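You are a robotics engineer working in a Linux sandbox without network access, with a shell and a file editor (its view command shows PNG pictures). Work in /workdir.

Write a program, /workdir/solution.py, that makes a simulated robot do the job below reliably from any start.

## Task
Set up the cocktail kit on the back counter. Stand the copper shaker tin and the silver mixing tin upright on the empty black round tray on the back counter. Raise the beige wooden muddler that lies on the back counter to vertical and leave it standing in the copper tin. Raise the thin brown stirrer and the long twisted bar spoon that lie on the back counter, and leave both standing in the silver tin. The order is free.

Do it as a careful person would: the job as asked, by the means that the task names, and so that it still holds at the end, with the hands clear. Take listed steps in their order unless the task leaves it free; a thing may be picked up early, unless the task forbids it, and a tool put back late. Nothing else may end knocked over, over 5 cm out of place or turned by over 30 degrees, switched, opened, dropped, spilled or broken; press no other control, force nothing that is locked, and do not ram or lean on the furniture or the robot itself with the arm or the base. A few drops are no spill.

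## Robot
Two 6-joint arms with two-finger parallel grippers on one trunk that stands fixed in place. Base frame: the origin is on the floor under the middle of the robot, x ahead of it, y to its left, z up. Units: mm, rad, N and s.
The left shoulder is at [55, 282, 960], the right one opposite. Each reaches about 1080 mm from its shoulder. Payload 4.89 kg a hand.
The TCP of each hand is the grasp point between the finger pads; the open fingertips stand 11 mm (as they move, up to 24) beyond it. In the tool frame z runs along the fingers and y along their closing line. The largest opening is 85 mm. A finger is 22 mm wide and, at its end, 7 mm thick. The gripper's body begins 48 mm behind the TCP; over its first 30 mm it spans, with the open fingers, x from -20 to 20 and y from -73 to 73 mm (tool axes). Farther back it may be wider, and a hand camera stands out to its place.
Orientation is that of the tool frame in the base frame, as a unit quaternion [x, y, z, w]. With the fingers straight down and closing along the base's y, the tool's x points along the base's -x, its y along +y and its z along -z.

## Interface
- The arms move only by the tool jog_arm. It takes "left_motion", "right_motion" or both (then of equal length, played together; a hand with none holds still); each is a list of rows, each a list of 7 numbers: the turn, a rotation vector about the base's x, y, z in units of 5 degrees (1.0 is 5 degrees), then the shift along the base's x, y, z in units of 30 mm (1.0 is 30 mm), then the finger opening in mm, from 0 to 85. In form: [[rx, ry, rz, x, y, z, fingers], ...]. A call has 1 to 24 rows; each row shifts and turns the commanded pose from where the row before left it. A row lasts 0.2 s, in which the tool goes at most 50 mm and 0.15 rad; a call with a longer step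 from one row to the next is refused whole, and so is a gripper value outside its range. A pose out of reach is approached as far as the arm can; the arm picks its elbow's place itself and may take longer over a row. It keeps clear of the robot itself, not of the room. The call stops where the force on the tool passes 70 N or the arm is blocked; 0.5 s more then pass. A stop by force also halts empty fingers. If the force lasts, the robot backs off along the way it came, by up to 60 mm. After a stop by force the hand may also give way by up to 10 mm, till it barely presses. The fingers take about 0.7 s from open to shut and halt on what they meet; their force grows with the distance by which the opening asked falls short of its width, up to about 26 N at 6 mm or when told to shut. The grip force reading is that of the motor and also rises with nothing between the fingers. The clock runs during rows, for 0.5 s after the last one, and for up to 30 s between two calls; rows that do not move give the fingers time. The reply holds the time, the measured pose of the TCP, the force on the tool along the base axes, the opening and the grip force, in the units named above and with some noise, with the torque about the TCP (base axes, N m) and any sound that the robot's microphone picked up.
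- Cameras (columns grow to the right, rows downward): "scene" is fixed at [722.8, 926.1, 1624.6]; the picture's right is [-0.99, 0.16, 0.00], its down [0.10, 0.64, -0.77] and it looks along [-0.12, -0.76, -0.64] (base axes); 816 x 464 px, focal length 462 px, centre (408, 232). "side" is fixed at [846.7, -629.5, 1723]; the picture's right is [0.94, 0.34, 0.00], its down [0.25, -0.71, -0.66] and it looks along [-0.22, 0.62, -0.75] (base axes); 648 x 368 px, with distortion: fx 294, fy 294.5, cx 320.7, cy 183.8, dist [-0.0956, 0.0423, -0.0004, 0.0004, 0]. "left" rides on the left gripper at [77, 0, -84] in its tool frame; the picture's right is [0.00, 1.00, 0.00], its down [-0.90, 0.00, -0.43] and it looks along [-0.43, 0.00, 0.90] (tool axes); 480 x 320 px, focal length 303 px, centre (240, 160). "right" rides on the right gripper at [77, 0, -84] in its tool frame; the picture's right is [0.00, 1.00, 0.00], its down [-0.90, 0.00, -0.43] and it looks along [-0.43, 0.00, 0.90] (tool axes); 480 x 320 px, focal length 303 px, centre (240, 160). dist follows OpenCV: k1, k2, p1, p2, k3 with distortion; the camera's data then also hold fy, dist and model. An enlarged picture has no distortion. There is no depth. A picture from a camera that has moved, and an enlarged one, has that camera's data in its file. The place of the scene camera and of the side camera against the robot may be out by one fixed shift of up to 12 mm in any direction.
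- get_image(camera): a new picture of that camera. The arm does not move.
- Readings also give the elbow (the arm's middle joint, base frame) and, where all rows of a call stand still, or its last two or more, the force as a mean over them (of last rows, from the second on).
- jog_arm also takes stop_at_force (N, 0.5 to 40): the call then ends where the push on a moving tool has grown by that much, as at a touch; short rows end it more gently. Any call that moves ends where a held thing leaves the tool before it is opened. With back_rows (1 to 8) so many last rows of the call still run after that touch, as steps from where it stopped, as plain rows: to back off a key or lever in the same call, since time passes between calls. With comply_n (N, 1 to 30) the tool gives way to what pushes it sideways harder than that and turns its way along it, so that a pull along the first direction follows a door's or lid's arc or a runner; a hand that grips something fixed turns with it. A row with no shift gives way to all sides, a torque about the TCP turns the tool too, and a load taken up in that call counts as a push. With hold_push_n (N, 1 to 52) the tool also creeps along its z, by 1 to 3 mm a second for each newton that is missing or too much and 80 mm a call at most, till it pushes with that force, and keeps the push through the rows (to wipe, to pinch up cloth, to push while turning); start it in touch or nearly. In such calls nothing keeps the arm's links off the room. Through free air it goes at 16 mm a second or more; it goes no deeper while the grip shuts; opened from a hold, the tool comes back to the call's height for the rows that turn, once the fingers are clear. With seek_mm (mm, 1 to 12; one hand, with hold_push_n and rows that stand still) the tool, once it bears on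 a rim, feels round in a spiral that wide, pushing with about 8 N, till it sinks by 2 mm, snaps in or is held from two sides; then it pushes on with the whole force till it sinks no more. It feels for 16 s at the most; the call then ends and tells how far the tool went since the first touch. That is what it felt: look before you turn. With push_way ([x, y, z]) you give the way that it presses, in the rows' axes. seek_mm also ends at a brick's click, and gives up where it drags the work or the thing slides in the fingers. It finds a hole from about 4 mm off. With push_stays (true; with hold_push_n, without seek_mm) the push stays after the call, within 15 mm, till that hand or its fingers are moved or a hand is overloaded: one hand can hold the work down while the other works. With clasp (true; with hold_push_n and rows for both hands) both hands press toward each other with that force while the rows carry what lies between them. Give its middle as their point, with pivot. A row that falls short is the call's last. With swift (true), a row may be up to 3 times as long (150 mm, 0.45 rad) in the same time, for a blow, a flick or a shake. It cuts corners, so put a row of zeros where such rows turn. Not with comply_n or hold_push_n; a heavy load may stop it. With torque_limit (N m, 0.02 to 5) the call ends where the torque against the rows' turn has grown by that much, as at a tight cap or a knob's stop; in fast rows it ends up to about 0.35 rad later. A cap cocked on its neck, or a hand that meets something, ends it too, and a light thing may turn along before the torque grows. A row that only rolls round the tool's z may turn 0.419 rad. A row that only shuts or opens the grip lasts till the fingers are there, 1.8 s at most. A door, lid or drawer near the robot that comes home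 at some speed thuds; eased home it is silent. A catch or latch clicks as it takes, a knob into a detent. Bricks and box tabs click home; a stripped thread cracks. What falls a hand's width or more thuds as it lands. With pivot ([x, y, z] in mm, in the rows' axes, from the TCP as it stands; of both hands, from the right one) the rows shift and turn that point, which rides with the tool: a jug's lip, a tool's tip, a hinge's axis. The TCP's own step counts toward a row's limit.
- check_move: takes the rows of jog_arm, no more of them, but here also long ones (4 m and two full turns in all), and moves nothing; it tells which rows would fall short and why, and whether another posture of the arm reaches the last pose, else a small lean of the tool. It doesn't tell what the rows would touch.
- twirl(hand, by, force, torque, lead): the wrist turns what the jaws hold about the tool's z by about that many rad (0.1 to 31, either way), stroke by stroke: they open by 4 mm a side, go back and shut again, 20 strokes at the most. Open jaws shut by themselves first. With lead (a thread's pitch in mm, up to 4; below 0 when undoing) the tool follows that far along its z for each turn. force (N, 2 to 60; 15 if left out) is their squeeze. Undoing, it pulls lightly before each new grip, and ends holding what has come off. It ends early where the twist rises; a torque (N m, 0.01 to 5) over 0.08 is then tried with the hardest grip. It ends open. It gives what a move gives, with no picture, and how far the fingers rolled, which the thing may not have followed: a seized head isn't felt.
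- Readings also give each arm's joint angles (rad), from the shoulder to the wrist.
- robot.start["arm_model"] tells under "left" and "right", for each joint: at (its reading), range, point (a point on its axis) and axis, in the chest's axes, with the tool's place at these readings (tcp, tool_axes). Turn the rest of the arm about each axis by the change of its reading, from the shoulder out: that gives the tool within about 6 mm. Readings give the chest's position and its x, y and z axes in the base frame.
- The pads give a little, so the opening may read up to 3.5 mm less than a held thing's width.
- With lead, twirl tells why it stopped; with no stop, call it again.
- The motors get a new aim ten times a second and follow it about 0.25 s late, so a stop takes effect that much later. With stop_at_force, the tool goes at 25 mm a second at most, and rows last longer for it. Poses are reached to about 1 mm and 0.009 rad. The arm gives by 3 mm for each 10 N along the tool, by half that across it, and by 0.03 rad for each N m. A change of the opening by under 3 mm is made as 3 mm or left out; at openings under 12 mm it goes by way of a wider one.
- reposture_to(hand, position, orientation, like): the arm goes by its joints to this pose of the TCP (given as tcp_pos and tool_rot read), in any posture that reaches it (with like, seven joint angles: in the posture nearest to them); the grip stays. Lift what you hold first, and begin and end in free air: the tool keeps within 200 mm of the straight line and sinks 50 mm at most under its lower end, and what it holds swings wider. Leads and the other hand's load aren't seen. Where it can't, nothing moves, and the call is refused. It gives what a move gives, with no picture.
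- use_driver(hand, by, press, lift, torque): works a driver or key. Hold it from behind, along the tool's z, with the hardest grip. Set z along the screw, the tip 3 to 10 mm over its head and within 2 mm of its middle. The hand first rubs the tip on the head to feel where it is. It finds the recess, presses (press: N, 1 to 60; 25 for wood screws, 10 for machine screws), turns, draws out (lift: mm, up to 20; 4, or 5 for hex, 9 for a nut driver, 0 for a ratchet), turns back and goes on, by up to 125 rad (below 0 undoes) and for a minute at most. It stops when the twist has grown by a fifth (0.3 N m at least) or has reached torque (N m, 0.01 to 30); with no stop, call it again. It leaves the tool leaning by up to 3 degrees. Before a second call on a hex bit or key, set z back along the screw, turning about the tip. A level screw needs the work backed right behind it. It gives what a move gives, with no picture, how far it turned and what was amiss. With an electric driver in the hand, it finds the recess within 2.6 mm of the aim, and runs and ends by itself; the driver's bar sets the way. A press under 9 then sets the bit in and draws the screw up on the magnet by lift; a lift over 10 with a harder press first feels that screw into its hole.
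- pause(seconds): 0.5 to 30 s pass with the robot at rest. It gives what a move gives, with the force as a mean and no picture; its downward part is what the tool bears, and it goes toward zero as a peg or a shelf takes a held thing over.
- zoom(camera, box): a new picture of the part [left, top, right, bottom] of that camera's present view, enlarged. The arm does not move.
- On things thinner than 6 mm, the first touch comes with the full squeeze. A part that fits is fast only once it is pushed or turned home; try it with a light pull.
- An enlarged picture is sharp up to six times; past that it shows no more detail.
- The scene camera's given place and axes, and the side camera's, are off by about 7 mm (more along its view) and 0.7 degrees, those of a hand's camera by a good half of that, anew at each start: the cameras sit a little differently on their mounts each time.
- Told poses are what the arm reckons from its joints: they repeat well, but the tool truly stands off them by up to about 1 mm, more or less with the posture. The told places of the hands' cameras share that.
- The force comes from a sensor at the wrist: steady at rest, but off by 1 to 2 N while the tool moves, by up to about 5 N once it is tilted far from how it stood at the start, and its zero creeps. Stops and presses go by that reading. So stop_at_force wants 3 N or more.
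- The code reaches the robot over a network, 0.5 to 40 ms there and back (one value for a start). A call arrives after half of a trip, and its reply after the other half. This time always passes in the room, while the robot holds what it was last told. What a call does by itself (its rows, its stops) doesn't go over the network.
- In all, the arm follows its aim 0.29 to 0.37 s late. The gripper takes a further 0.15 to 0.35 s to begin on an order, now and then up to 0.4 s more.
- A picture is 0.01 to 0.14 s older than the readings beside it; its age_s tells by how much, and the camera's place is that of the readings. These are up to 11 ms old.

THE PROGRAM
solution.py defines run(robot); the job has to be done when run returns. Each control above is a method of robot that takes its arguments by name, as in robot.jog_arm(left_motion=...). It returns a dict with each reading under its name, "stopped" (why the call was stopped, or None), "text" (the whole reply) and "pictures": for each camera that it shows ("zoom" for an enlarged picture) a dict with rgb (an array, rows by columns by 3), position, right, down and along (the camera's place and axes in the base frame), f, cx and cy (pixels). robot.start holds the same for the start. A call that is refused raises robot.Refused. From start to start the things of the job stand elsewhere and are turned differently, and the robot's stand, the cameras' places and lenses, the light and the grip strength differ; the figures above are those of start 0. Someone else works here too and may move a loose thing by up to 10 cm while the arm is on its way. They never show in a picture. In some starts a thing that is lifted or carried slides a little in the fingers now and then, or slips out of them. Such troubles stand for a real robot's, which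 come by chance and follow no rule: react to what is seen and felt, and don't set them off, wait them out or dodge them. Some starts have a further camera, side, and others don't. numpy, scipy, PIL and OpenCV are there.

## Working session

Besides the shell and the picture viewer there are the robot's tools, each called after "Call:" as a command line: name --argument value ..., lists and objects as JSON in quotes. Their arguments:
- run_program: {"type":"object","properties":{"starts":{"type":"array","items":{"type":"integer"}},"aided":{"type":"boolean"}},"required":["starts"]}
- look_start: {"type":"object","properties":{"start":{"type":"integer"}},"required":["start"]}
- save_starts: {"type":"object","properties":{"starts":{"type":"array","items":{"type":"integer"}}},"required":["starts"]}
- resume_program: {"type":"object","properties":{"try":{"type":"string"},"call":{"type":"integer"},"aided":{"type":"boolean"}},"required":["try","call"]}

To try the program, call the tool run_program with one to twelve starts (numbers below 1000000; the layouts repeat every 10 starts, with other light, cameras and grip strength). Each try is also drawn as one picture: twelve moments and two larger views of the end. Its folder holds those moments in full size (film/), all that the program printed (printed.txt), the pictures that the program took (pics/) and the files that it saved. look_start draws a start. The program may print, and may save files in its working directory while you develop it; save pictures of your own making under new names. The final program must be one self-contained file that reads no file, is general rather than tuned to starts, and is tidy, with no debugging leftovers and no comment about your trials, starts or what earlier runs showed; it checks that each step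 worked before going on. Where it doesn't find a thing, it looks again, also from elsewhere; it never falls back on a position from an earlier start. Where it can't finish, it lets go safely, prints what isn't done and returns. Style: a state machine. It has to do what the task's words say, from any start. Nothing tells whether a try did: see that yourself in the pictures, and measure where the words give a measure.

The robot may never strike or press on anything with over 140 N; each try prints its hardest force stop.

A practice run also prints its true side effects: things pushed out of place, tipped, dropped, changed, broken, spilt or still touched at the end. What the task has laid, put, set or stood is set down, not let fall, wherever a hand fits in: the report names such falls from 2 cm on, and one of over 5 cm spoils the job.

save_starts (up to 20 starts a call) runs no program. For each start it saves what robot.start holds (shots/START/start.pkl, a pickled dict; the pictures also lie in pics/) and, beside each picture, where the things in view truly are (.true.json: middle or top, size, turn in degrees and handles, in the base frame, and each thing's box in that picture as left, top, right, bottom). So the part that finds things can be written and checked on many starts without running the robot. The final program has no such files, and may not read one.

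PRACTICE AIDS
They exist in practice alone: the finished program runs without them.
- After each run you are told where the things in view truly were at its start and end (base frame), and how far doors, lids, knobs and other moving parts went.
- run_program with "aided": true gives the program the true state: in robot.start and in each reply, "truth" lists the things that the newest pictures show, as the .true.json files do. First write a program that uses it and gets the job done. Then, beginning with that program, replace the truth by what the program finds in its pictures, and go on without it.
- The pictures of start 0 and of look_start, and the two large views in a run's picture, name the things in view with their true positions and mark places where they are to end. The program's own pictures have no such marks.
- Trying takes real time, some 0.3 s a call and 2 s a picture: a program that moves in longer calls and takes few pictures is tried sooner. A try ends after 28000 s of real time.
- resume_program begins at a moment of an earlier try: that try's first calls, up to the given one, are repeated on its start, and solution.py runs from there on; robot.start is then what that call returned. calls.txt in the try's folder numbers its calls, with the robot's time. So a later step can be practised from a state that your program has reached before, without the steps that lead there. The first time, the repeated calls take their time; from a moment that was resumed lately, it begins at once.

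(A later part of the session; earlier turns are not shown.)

View /workdir/v/a.png

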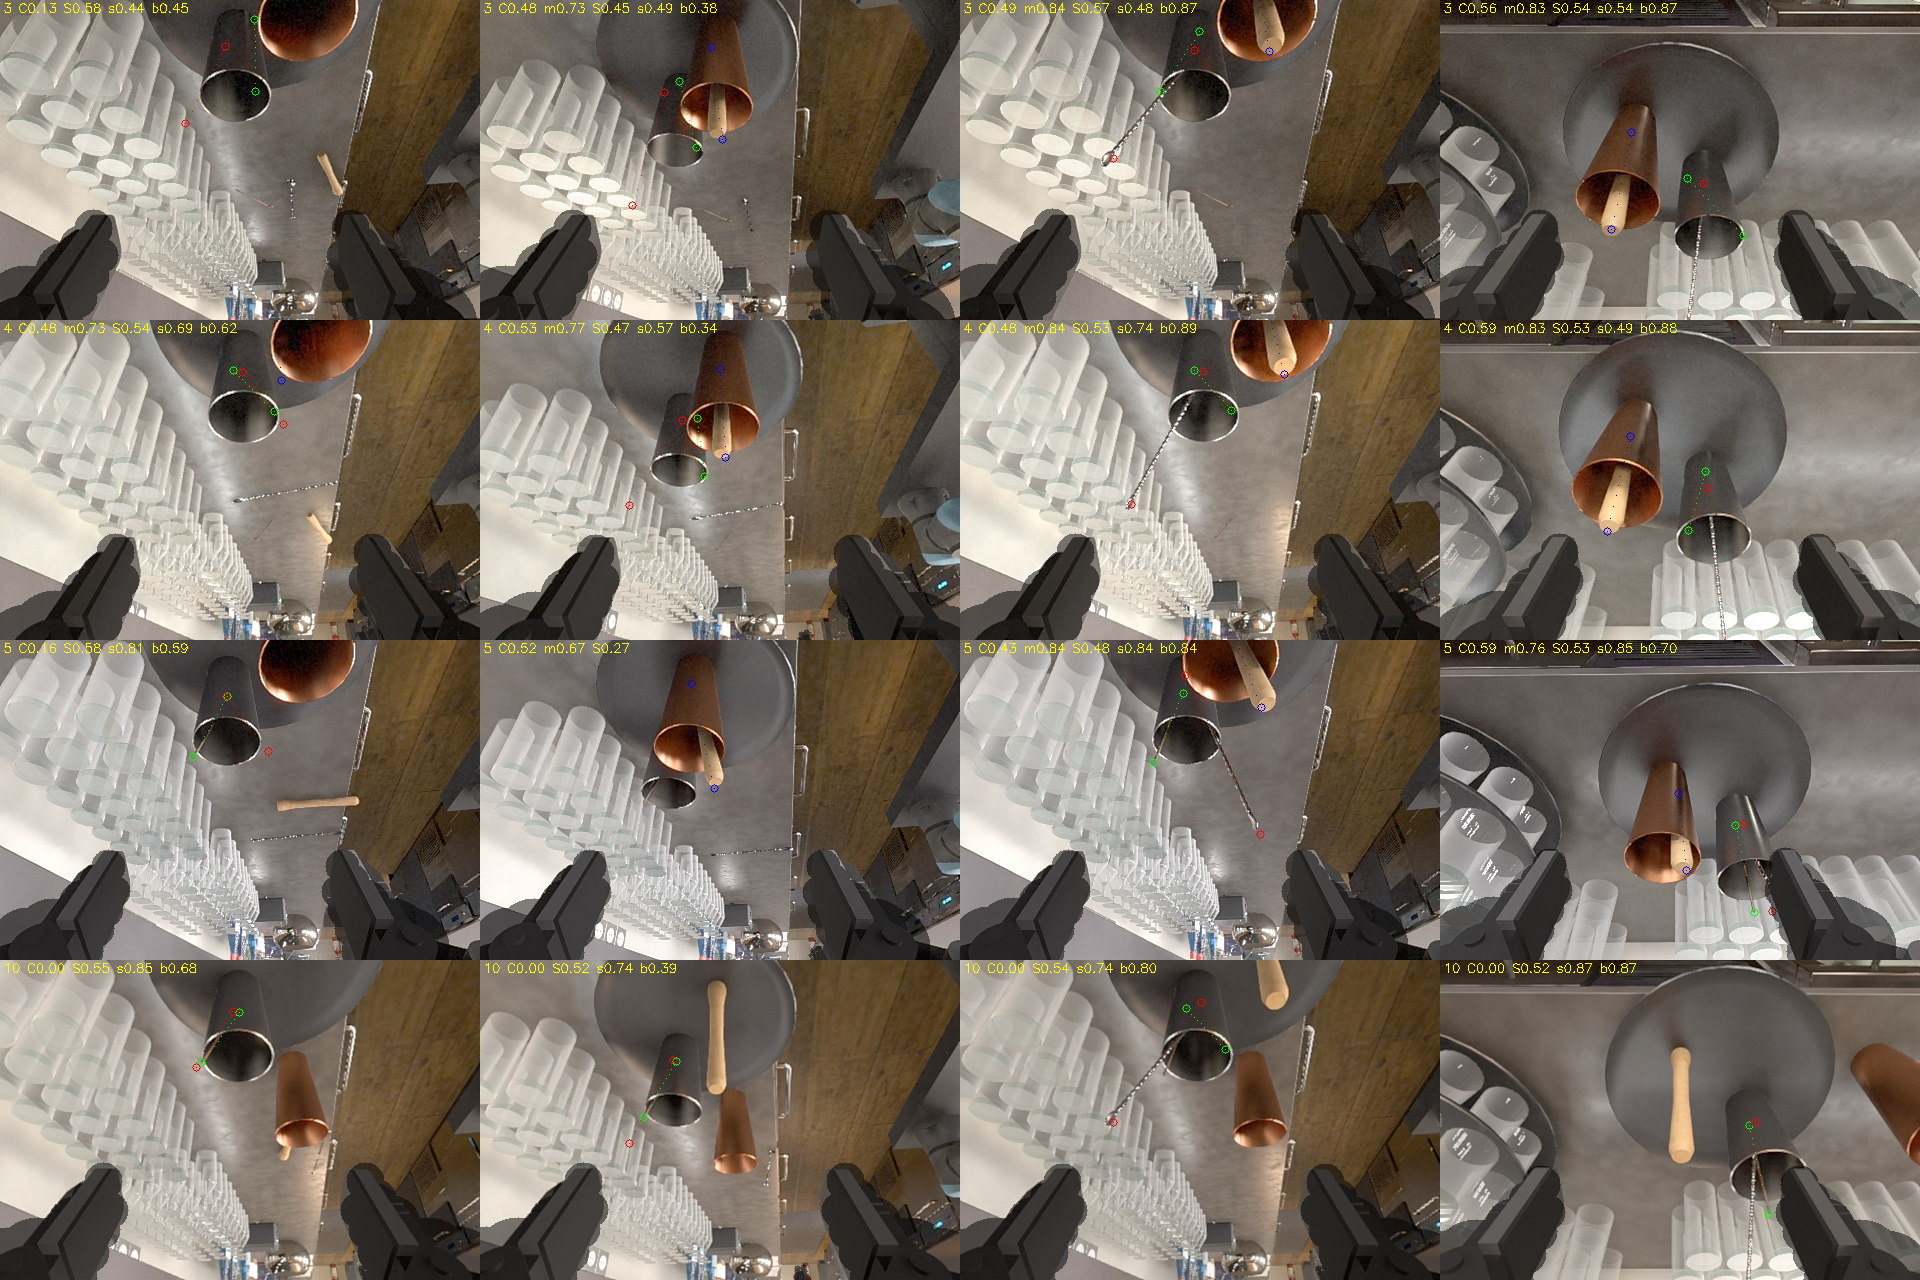

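```bash
cd /workdir; cat src/core.py
```

```text
import copy
import math
from dataclasses import dataclass, field, replace

import cv2
import numpy as np
from scipy import ndimage, optimize
from scipy.spatial.transform import Rotation

UP = np.array([0.0, 0.0, 1.0])
CIRCLE = np.array([[math.cos(a), math.sin(a), 0.0] for a in np.linspace(0, math.tau, 49)])

# The room, in mm. Depths are counted from the counter's front edge, which is measured.
COUNTER_Z = 900.0
GLASS_DEPTH, GLASS_TOP = 332.0, 1125.0
SHELF_DEPTH, SHELF_UNDERSIDE = 298.0, 1290.0
STACK_TOP = 1260.0

TRAY_RADIUS, TRAY_FLAT, TRAY_RIM, TRAY_FLOOR = 163.0, 138.0, 27.0, 5.0
TIN_FLOOR = 3.0

# The hand cameras: their place in the tool frame, and the angle between their view and the fingers.
CAMERA_PLACE, CAMERA_TILT = np.array([77.0, 0.0, -84.0]), 0.444


# ---------------------------------------------------------------- geometry

def unit(v):
    v = np.asarray(v, float)
    return v / np.maximum(np.linalg.norm(v, axis=-1, keepdims=True), 1e-9)


def level(angle):
    """The horizontal unit vector at this azimuth."""
    return np.array([math.cos(angle), math.sin(angle), 0.0])


def azimuth(v):
    return math.atan2(v[1], v[0])


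def turn(axis, angle):
    return Rotation.from_rotvec(unit(axis) * angle).as_matrix()


def frame(z, x):
    """The rotation whose z axis is z and whose x axis is nearest to x."""
    z = unit(z)
    x = unit(np.asarray(x, float) - z * np.dot(x, z))
    return np.stack([x, np.cross(z, x), z], axis=1)


def pointing(heading, pitch):
    """The tool pointing along heading and pitch below level, its camera on the under side."""
    h = level(heading)
    return frame(h * math.cos(pitch) - UP * math.sin(pitch), -h * math.sin(pitch) - UP * math.cos(pitch))


@dataclass
class Pose:
    p: np.ndarray
    R: np.ndarray

    def shifted(self, by):
        return Pose(self.p + by, self.R)

    def to_base(self, local):
        return self.p + np.asarray(local) @ self.R.T

    def to_local(self, point):
        return (np.asarray(point) - self.p) @ self.R


def fingertip(gap):
    """How far the fingertips stand beyond the TCP at this opening."""
    return math.sqrt(57.15 ** 2 - (gap / 2 - 5.5) ** 2) - 32.9


def chain(a, b, radius, spacing=None):
    """Spheres (x, y, z, radius) in a row from a to b."""
    n = 2 + int(np.linalg.norm(np.subtract(b, a)) / (spacing or max(radius, 12.0)))
    return np.c_[np.linspace(a, b, n), np.full(n, radius)]


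def finger_spheres(gap):
    """Both fingers with their linkages as spheres in the tool frame."""
    tip, half = fingertip(gap), gap / 2
    parts = [chain([x, half + 3.5, tip - 4], [x, half + 3.5, tip - 32], 4.5, 10) for x in (-6.5, 6.5)]
    parts += [chain([x, half + 7.7, tip - 45], [x, 13, -72], 8.5, 20) for x in (-11.5, 11.5)]
    parts += [[[0, half + 8, tip - 18, 7]], chain([0, half + 11, tip - 33], [0, 53 + 0.1 * gap, -62 - 0.28 * gap], 11, 22)]
    finger = np.vstack(parts)
    return np.vstack([finger, finger * [1, -1, 1, 1]])


def hand_spheres(gap):
    """The fingers, gripper body and camera as spheres in the tool frame."""
    return np.vstack([finger_spheres(gap), chain([0, 0, -116], [0, 0, -260], 41, 30),
                      chain([80, -10, -93], [80, 10, -93], 22), chain([0, -20, -69], [0, 20, -69], 21),
                      [[52, 0, -108, 14], [-43, 0, -86, 19], [-43, 0, -106, 19]]])


# ---------------------------------------------------------------- the arms

class Kinematics:
    """One arm, elbow up. The left arm is solved as the mirror image of the right one."""

    def __init__(self, side, start):
        model = start["arm_model"][side]
        point, lateral = np.array(model["point"]), np.array(model["axis"][1])

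        def span(a, b):
            return float(np.linalg.norm(np.cross(b - a, lateral)))

        self.mirror = np.array([1.0, -1.0 if side == "left" else 1.0, 1.0])
        self.base = (point[0] + start["chest position"]) * self.mirror
        self.upper, self.fore = span(point[1], point[3]), span(point[3], point[4])
        self.offset = abs(float((point[5] - point[0]) @ lateral))
        self.wrist = abs(float((point[6] - point[5]) @ model["axis"][5]))
        self.tool = abs(float((model["tcp"] - point[5]) @ model["axis"][6]))
        self.limits = np.delete(np.array(model["range"]), 2, axis=0)
        self.limits[2, 0] = 0.35
        self.limits[4] = 0.35, math.pi - 0.35

    def solve(self, p, R):
        """Joint angles, their least margin to a limit, and the links as spheres, for many poses."""
        p, x, z = p * self.mirror - self.base, R[:, :, 0] * self.mirror, R[:, :, 2] * self.mirror
        centre = p - self.tool * z
        reach = np.maximum(np.hypot(centre[:, 0], centre[:, 1]), self.offset + 1)
        pan = np.arctan2(centre[:, 1], centre[:, 0]) - np.arcsin(self.offset / reach)
        out = np.stack([np.cos(pan), np.sin(pan), 0 * pan], axis=1)
        lateral = np.cross(UP, out)
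        link = unit(np.cross(z, lateral))
        wrist = centre - self.wrist * link - self.offset * lateral
        r, h = (wrist * out).sum(1), wrist[:, 2]
        bend = np.arccos(np.clip((r * r + h * h - self.upper ** 2 - self.fore ** 2)
                                 / (2 * self.upper * self.fore), -1, 1))
        lift = np.arctan2(r, h) - np.arctan2(self.fore * np.sin(bend), self.upper + self.fore * np.cos(bend))
        dip = (np.arctan2(-link[:, 2], (link * out).sum(1)) + 1.5 * math.pi) % math.tau - 1.5 * math.pi
        swing = np.arccos(np.clip((z * lateral).sum(1), -1, 1))
        roll = np.arctan2((np.cross(-link, x) * z).sum(1), -(link * x).sum(1))
        q = np.stack([pan, lift, bend, lift + bend - dip, swing, roll], axis=1)
        margin = np.minimum(q - self.limits[:, 0], self.limits[:, 1] - q).min(1)

        elbow = self.upper * (np.sin(lift)[:, None] * out + np.cos(lift)[:, None] * UP)
        links = [(elbow - 10 * lateral, elbow + 150 * lateral, 62, 4), (elbow, wrist, 48, 9),
                 (wrist - 20 * lateral, wrist + self.offset * lateral, 46, 5),
                 (centre - (self.wrist + 22) * link, centre, 44, 4),
                 (0.3 * elbow + 138 * lateral, elbow + 138 * lateral, 58, 6)]
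        centres = np.concatenate([np.linspace(a, b, n, axis=1) for a, b, _, n in links], axis=1)
        radii = np.concatenate([np.full(n, float(radius)) for _, _, radius, n in links])
        return q, margin, (centres + self.base) * self.mirror, radii

    def orientation(self, q):
        """The tool's rotation for many sets of joint angles."""
        angles = np.stack([q[:, 0], q[:, 1] + q[:, 2] - q[:, 3], math.pi / 2 - q[:, 4]], axis=1)
        R = Rotation.from_euler("ZYX", angles) * Rotation.from_euler("Z", -q[:, 5])
        return self.mirror[:, None] * (R.as_matrix() * [-1, 1, -1]) * self.mirror
```

```bash
cd /workdir; cat src/plan.py
```

```text
# ---------------------------------------------------------------- the things

@dataclass(frozen=True)
class TinShape:
    height: float
    foot: float      # radius at the base
    mouth: float     # radius at the rim

    @property
    def taper(self):
        return (self.mouth - self.foot) / self.height

    def radius(self, height):
        return self.foot + self.taper * height


@dataclass(frozen=True)
class StickShape:
    stations: tuple    # distances from the working end ...
    widths: tuple      # ... and the half width at each
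    radius: float      # of the shaft; wider parts of a thin stick are flat
    overhang: float    # how far from its upper end it is gripped
    tin: str

    @property
    def length(self):
        return self.stations[-1]

    @property
    def thin(self):
        return self.radius < 5


TINS = {"copper tin": TinShape(169.0, 30.5, 44.0), "silver tin": TinShape(149.0, 34.5, 44.5)}
STICKS = {"stirrer": StickShape((0, 4, 11, 18, 23, 171), (3, 8.5, 11, 8.5, 2, 2), 2.0, 12.0, "silver tin"),
          "muddler": StickShape((0, 15, 40, 110, 195, 205), (14, 14, 10.8, 9.5, 12, 9), 12.0, 18.0, "copper tin"),
          "bar spoon": StickShape((0, 12, 30, 42, 266, 280, 290), (4, 11, 11, 2.7, 2.7, 7, 4), 2.7, 95.0,
                                  "silver tin")}


@dataclass
class Body:
    """A tin or a stick: the segment from its base or working end (foot) to its other end (head)."""
    name: str
    foot: np.ndarray
    head: np.ndarray

    @property
    def axis(self):
        return unit(self.head - self.foot)

    @property
    def middle(self):
        return (self.foot + self.head) / 2

    @property
    def radii(self):
        if self.name in TINS:
            return TINS[self.name].foot, TINS[self.name].mouth
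        return (max(STICKS[self.name].radius + 2, 6.0),) * 2

    def moved(self, transform):
        return replace(self, foot=transform(self.foot), head=transform(self.head))

    def distance(self, points):
        """The distance of points from a stick, or from the wall of a tin."""
        d = points - self.foot
        along, length = d @ self.axis, np.linalg.norm(self.head - self.foot)
        across = np.linalg.norm(d - along[..., None] * self.axis, axis=-1) - np.interp(along, [0, length], self.radii)
        return outside(np.abs(across) if self.name in TINS else across, np.maximum(-along, along - length))

    def spheres(self):
        thin, thick = self.radii
        spheres = chain(self.foot + self.axis * thin, self.head - self.axis * thick * 0.6, thick, 20.0)
        spheres[:, 3] = np.linspace(thin + 0.1 * (thick - thin), thick, len(spheres))
        return spheres


# ---------------------------------------------------------------- planning

def outside(*excesses):
    """The signed distance from a box, given the excess over each of its bounds."""
    e = np.stack(np.broadcast_arrays(*excesses))
    return np.linalg.norm(np.maximum(e, 0), axis=0) + np.minimum(e.max(0), 0)


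@dataclass
class Room:
    """What is known of the counter and of what is on it."""
    front: float = 480.0
    tray: np.ndarray = None
    bodies: dict = field(default_factory=dict)

    def floor(self, places):
        """The height of what a thing would stand on at these places (x, y)."""
        if self.tray is None:
            return np.full(len(places), COUNTER_Z)
        return COUNTER_Z + TRAY_FLOOR * (np.linalg.norm(places - self.tray, axis=1) < TRAY_FLAT)

    def places(self, step, near=None, within=0.0):
        """A grid of places (x, y) on the free part of the counter, or those of them near a point."""
        right_end = -600.0 if self.tray is None else self.tray[1] - TRAY_RADIUS
        places = grid((self.front + 5, self.front + GLASS_DEPTH - 10, step), (right_end, 800, step))
        return places if near is None else places[np.linalg.norm(places - near[:2], axis=1) < within]

    def distance(self, points, skip=()):
        """The distance of points from the furniture and from the things not named in skip."""
        x, y, z = np.moveaxis(points, -1, 0)
        depth = x - self.front
        found = [outside(GLASS_DEPTH - depth, z - GLASS_TOP), outside(SHELF_DEPTH - depth, SHELF_UNDERSIDE - z)]
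        if "counter" not in skip:
            found.append(outside(-40 - depth, z - COUNTER_Z))
        if self.tray is not None:
            found.append(outside(-depth, y - self.tray[1] + TRAY_RADIUS + 15, z - STACK_TOP))
            if "tray" not in skip:
                found.append(outside(np.hypot(x - self.tray[0], y - self.tray[1]) - TRAY_RADIUS,
                                     z - COUNTER_Z - TRAY_RIM))
        found += [body.distance(points) for name, body in self.bodies.items() if name not in skip]
        return np.min(found, axis=0)


def glide(a, b):
    """Poses on the straight way from a to b, as arrays of positions and rotations."""
    spin = Rotation.from_matrix(b.R @ a.R.T).as_rotvec()
    t = np.linspace(0, 1, 2 + int(np.linalg.norm(b.p - a.p) / 8 + np.linalg.norm(spin) / 0.04))[:, None]
    return a.p + t * (b.p - a.p), Rotation.from_rotvec(t * spin).as_matrix() @ a.R


def join(*paths):
    return tuple(np.concatenate(part) for part in zip(*paths))


class Failed(Exception):
    """A step did not work out."""


class Arm:
    """Plans and makes the moves of one arm, and knows what its hand holds."""

    def __init__(self, side, link, room):
        self.side, self.link, self.room = side, link, room
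        self.kinematics = Kinematics(side, link.robot.start)
        self.other = None
        self.opening = 85.0
        self.held = None      # a Body in the tool frame

    def read(self, name):
        return self.link.readings[f"{self.side}_{name}"]

    @property
    def pose(self):
        return Pose(np.array(self.read("tcp_pos"), float), Rotation.from_quat(self.read("tool_rot")).as_matrix())

    def spheres(self, path, opening, held=None):
        p, R = path
        q, margin, centres, radii = self.kinematics.solve(p, R)
        local = hand_spheres(opening) if held is None else np.vstack([hand_spheres(opening), held.spheres()])
        hand = p[:, None] + np.einsum("nij,sj->nsi", R, local[:, :3])
        return q, margin, np.concatenate([centres, hand], axis=1), np.r_[radii, local[:, 3]]

    def clearance(self, path, opening=None, held=None, skip=(), alone=False):
        """The free room around the arm at each pose of a path; far below zero where it can't follow."""
        opening = self.opening if opening is None else opening
        q, margin, centres, radii = self.spheres(path, opening, held)
        free = (self.room.distance(centres, skip) - radii).min(1)
        if not alone:
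            _, _, theirs, their_radii = self.other.spheres(glide(self.other.pose, self.other.pose), 85.0)
            apart = np.linalg.norm(centres[:, :, None] - theirs[0], axis=-1) - their_radii - radii[:, None]
            free = np.minimum(free, apart.min((1, 2)) - 25)
        jump = np.r_[0, np.abs(np.diff(q, axis=0)).max(1)] > 0.5
        return np.where((margin < 0.02) | jump, -200 + 100 * np.minimum(margin, 0), free)

    def route(self, goal, room_wanted=25.0, skip=(), low=False):
        """A short way to goal that keeps clear of everything; with low, at the height of its ends."""
        start = self.pose
        q = self.kinematics.solve(*join(glide(start, start), glide(goal, goal)))[0][[0, -1]]
        ends = self.clearance(join(glide(start, start), glide(goal, goal))[:2], held=self.held, skip=skip)
        free_start = max(float(ends[0]), -20.0)
        free_goal = float(self.clearance(glide(goal, goal), held=self.held, skip=skip)[0])
        if free_goal < -5:
            raise Failed(f"the {self.side} arm has no room at {goal.p.round()}")

        def path_through(vias):
            knots = np.array([np.r_[start.p, 0], *vias, np.r_[goal.p, 1]])
            weight = np.r_[1, 1, 1, 200 * np.abs(q[1] - q[0])[3:].max()]
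            s = np.r_[0, np.cumsum(np.linalg.norm(np.diff(knots, axis=0) * weight, axis=1) + 1e-6)]
            at = np.linspace(0, s[-1], 2 + int(s[-1] / 14))
            points = np.stack([np.interp(at, s, column) for column in knots.T], axis=1)
            return (points[:, :3], self.kinematics.orientation(q[0] + points[:, 3:] * (q[1] - q[0]))), at

        def cost(vias):
            path, at = path_through(vias)
            needed = np.minimum(room_wanted, np.minimum(free_start - 2 + at / 8, free_goal - 2 + at[::-1] / 8))
            free = self.clearance(path, held=self.held, skip=skip)
            lack = float((needed - free)[1:].max())
            return at[-1] + 60 * max(lack, 0), lack

        random = np.random.default_rng(1)
        best, (best_cost, lack) = [], cost([])
        spread = np.array([90.0, 90.0, 0.0 if low else 90.0, 0.3])
        for trial in range(300):
            if lack <= 0 and (not best or trial >= 90):
                break
            if best and trial % 3:
                vias = best + random.normal(size=(2, 4)) * spread * 0.25
            else:
                t = np.sort(random.random(2))[:, None]
                vias = np.c_[start.p + t * (goal.p - start.p), t] + random.normal(size=(2, 4)) * spread
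            vias[:, 3] = np.sort(np.clip(vias[:, 3], 0, 1))
            new_cost, new_lack = cost(vias)
            if new_cost < best_cost:
                best, best_cost, lack = list(vias), new_cost, new_lack
        if lack > 0.6 * room_wanted:
            raise Failed(f"the {self.side} arm finds no clear way to {goal.p.round()}")
        return path_through(best)[0]

    def rows(self, path, speed):
        """The rows that follow a path at speed (mm a row), easing in and out."""
        here = self.pose
        p, R = np.vstack([here.p, path[0][1:]]), Rotation.from_matrix(np.concatenate([here.R[None], path[1][1:]]))
        spins = (R[1:] * R[:-1].inv()).as_rotvec()
        effort = np.maximum(np.linalg.norm(np.diff(p, axis=0), axis=1) / speed,
                            np.linalg.norm(spins, axis=1) / min(0.13, speed / 250))
        s = np.r_[0, np.cumsum(effort + 1e-9)]
        count = math.ceil(s[-1]) + (2 if s[-1] > 2 and speed > 10 else 0)
        pace = np.minimum(1, np.minimum(np.arange(1, count + 1), np.arange(count, 0, -1)) / 3) if speed > 10 \
            else np.ones(count)
        index = np.interp(np.r_[0, np.cumsum(pace)] / pace.sum() * s[-1], s, np.arange(len(s)))
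        i = np.minimum(index.astype(int), len(s) - 2)
        part = (index - i)[:, None]
        points = p[i] + part * (p[i + 1] - p[i])
        turns = Rotation.from_rotvec(part * spins[i]) * R[i]
        steps = np.c_[np.degrees((turns[1:] * turns[:-1].inv()).as_rotvec()) / 5, np.diff(points, axis=0) / 30]
        return [[*map(float, step), self.opening] for step in steps]

    def follow(self, path, speed=40.0, **options):
        """Moves along a path; gives the reason if the move was stopped."""
        rows = self.rows(path, speed)
        calls = math.ceil(len(rows) / 24)
        size = math.ceil(len(rows) / calls)
        for first in range(0, len(rows), size):
            stopped = self.link.jog(self.side, rows[first:first + size], **options)
            if stopped:
                return stopped
        return None

    def slide(self, goal, speed=25.0):
        """Goes straight to goal."""
        stopped = self.follow(glide(self.pose, goal), speed)
        if stopped:
            raise Failed(f"the {self.side} arm was stopped: {stopped}")

    def travel(self, goal, speed=40.0, **planning):
        """Goes to goal around whatever is in the way."""
        stopped = self.follow(self.route(goal, **planning), speed)
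        if stopped:
            raise Failed(f"the {self.side} arm was stopped: {stopped}")

    def feel(self, shift, force=3.0, speed=1.2):
        """Creeps by shift until something is touched; tells whether it was."""
        return self.follow(glide(self.pose, self.pose.shifted(shift)), speed, stop_at_force=force)

    def fingers(self, opening):
        self.opening = float(opening)
        self.link.jog(self.side, [[0.0] * 6 + [self.opening]] * 3)


class Link:
    """The connection to the robot, with its newest readings."""

    def __init__(self, robot):
        self.robot = robot
        self.readings = dict(robot.start)

    def jog(self, side, rows, **options):
        try:
            reply = self.robot.jog_arm(**{f"{side}_motion": rows}, **options)
        except self.robot.Refused as refusal:
            raise Failed(f"a move was refused: {refusal}") from None
        self.readings.update(reply)
        return reply["stopped"]
```

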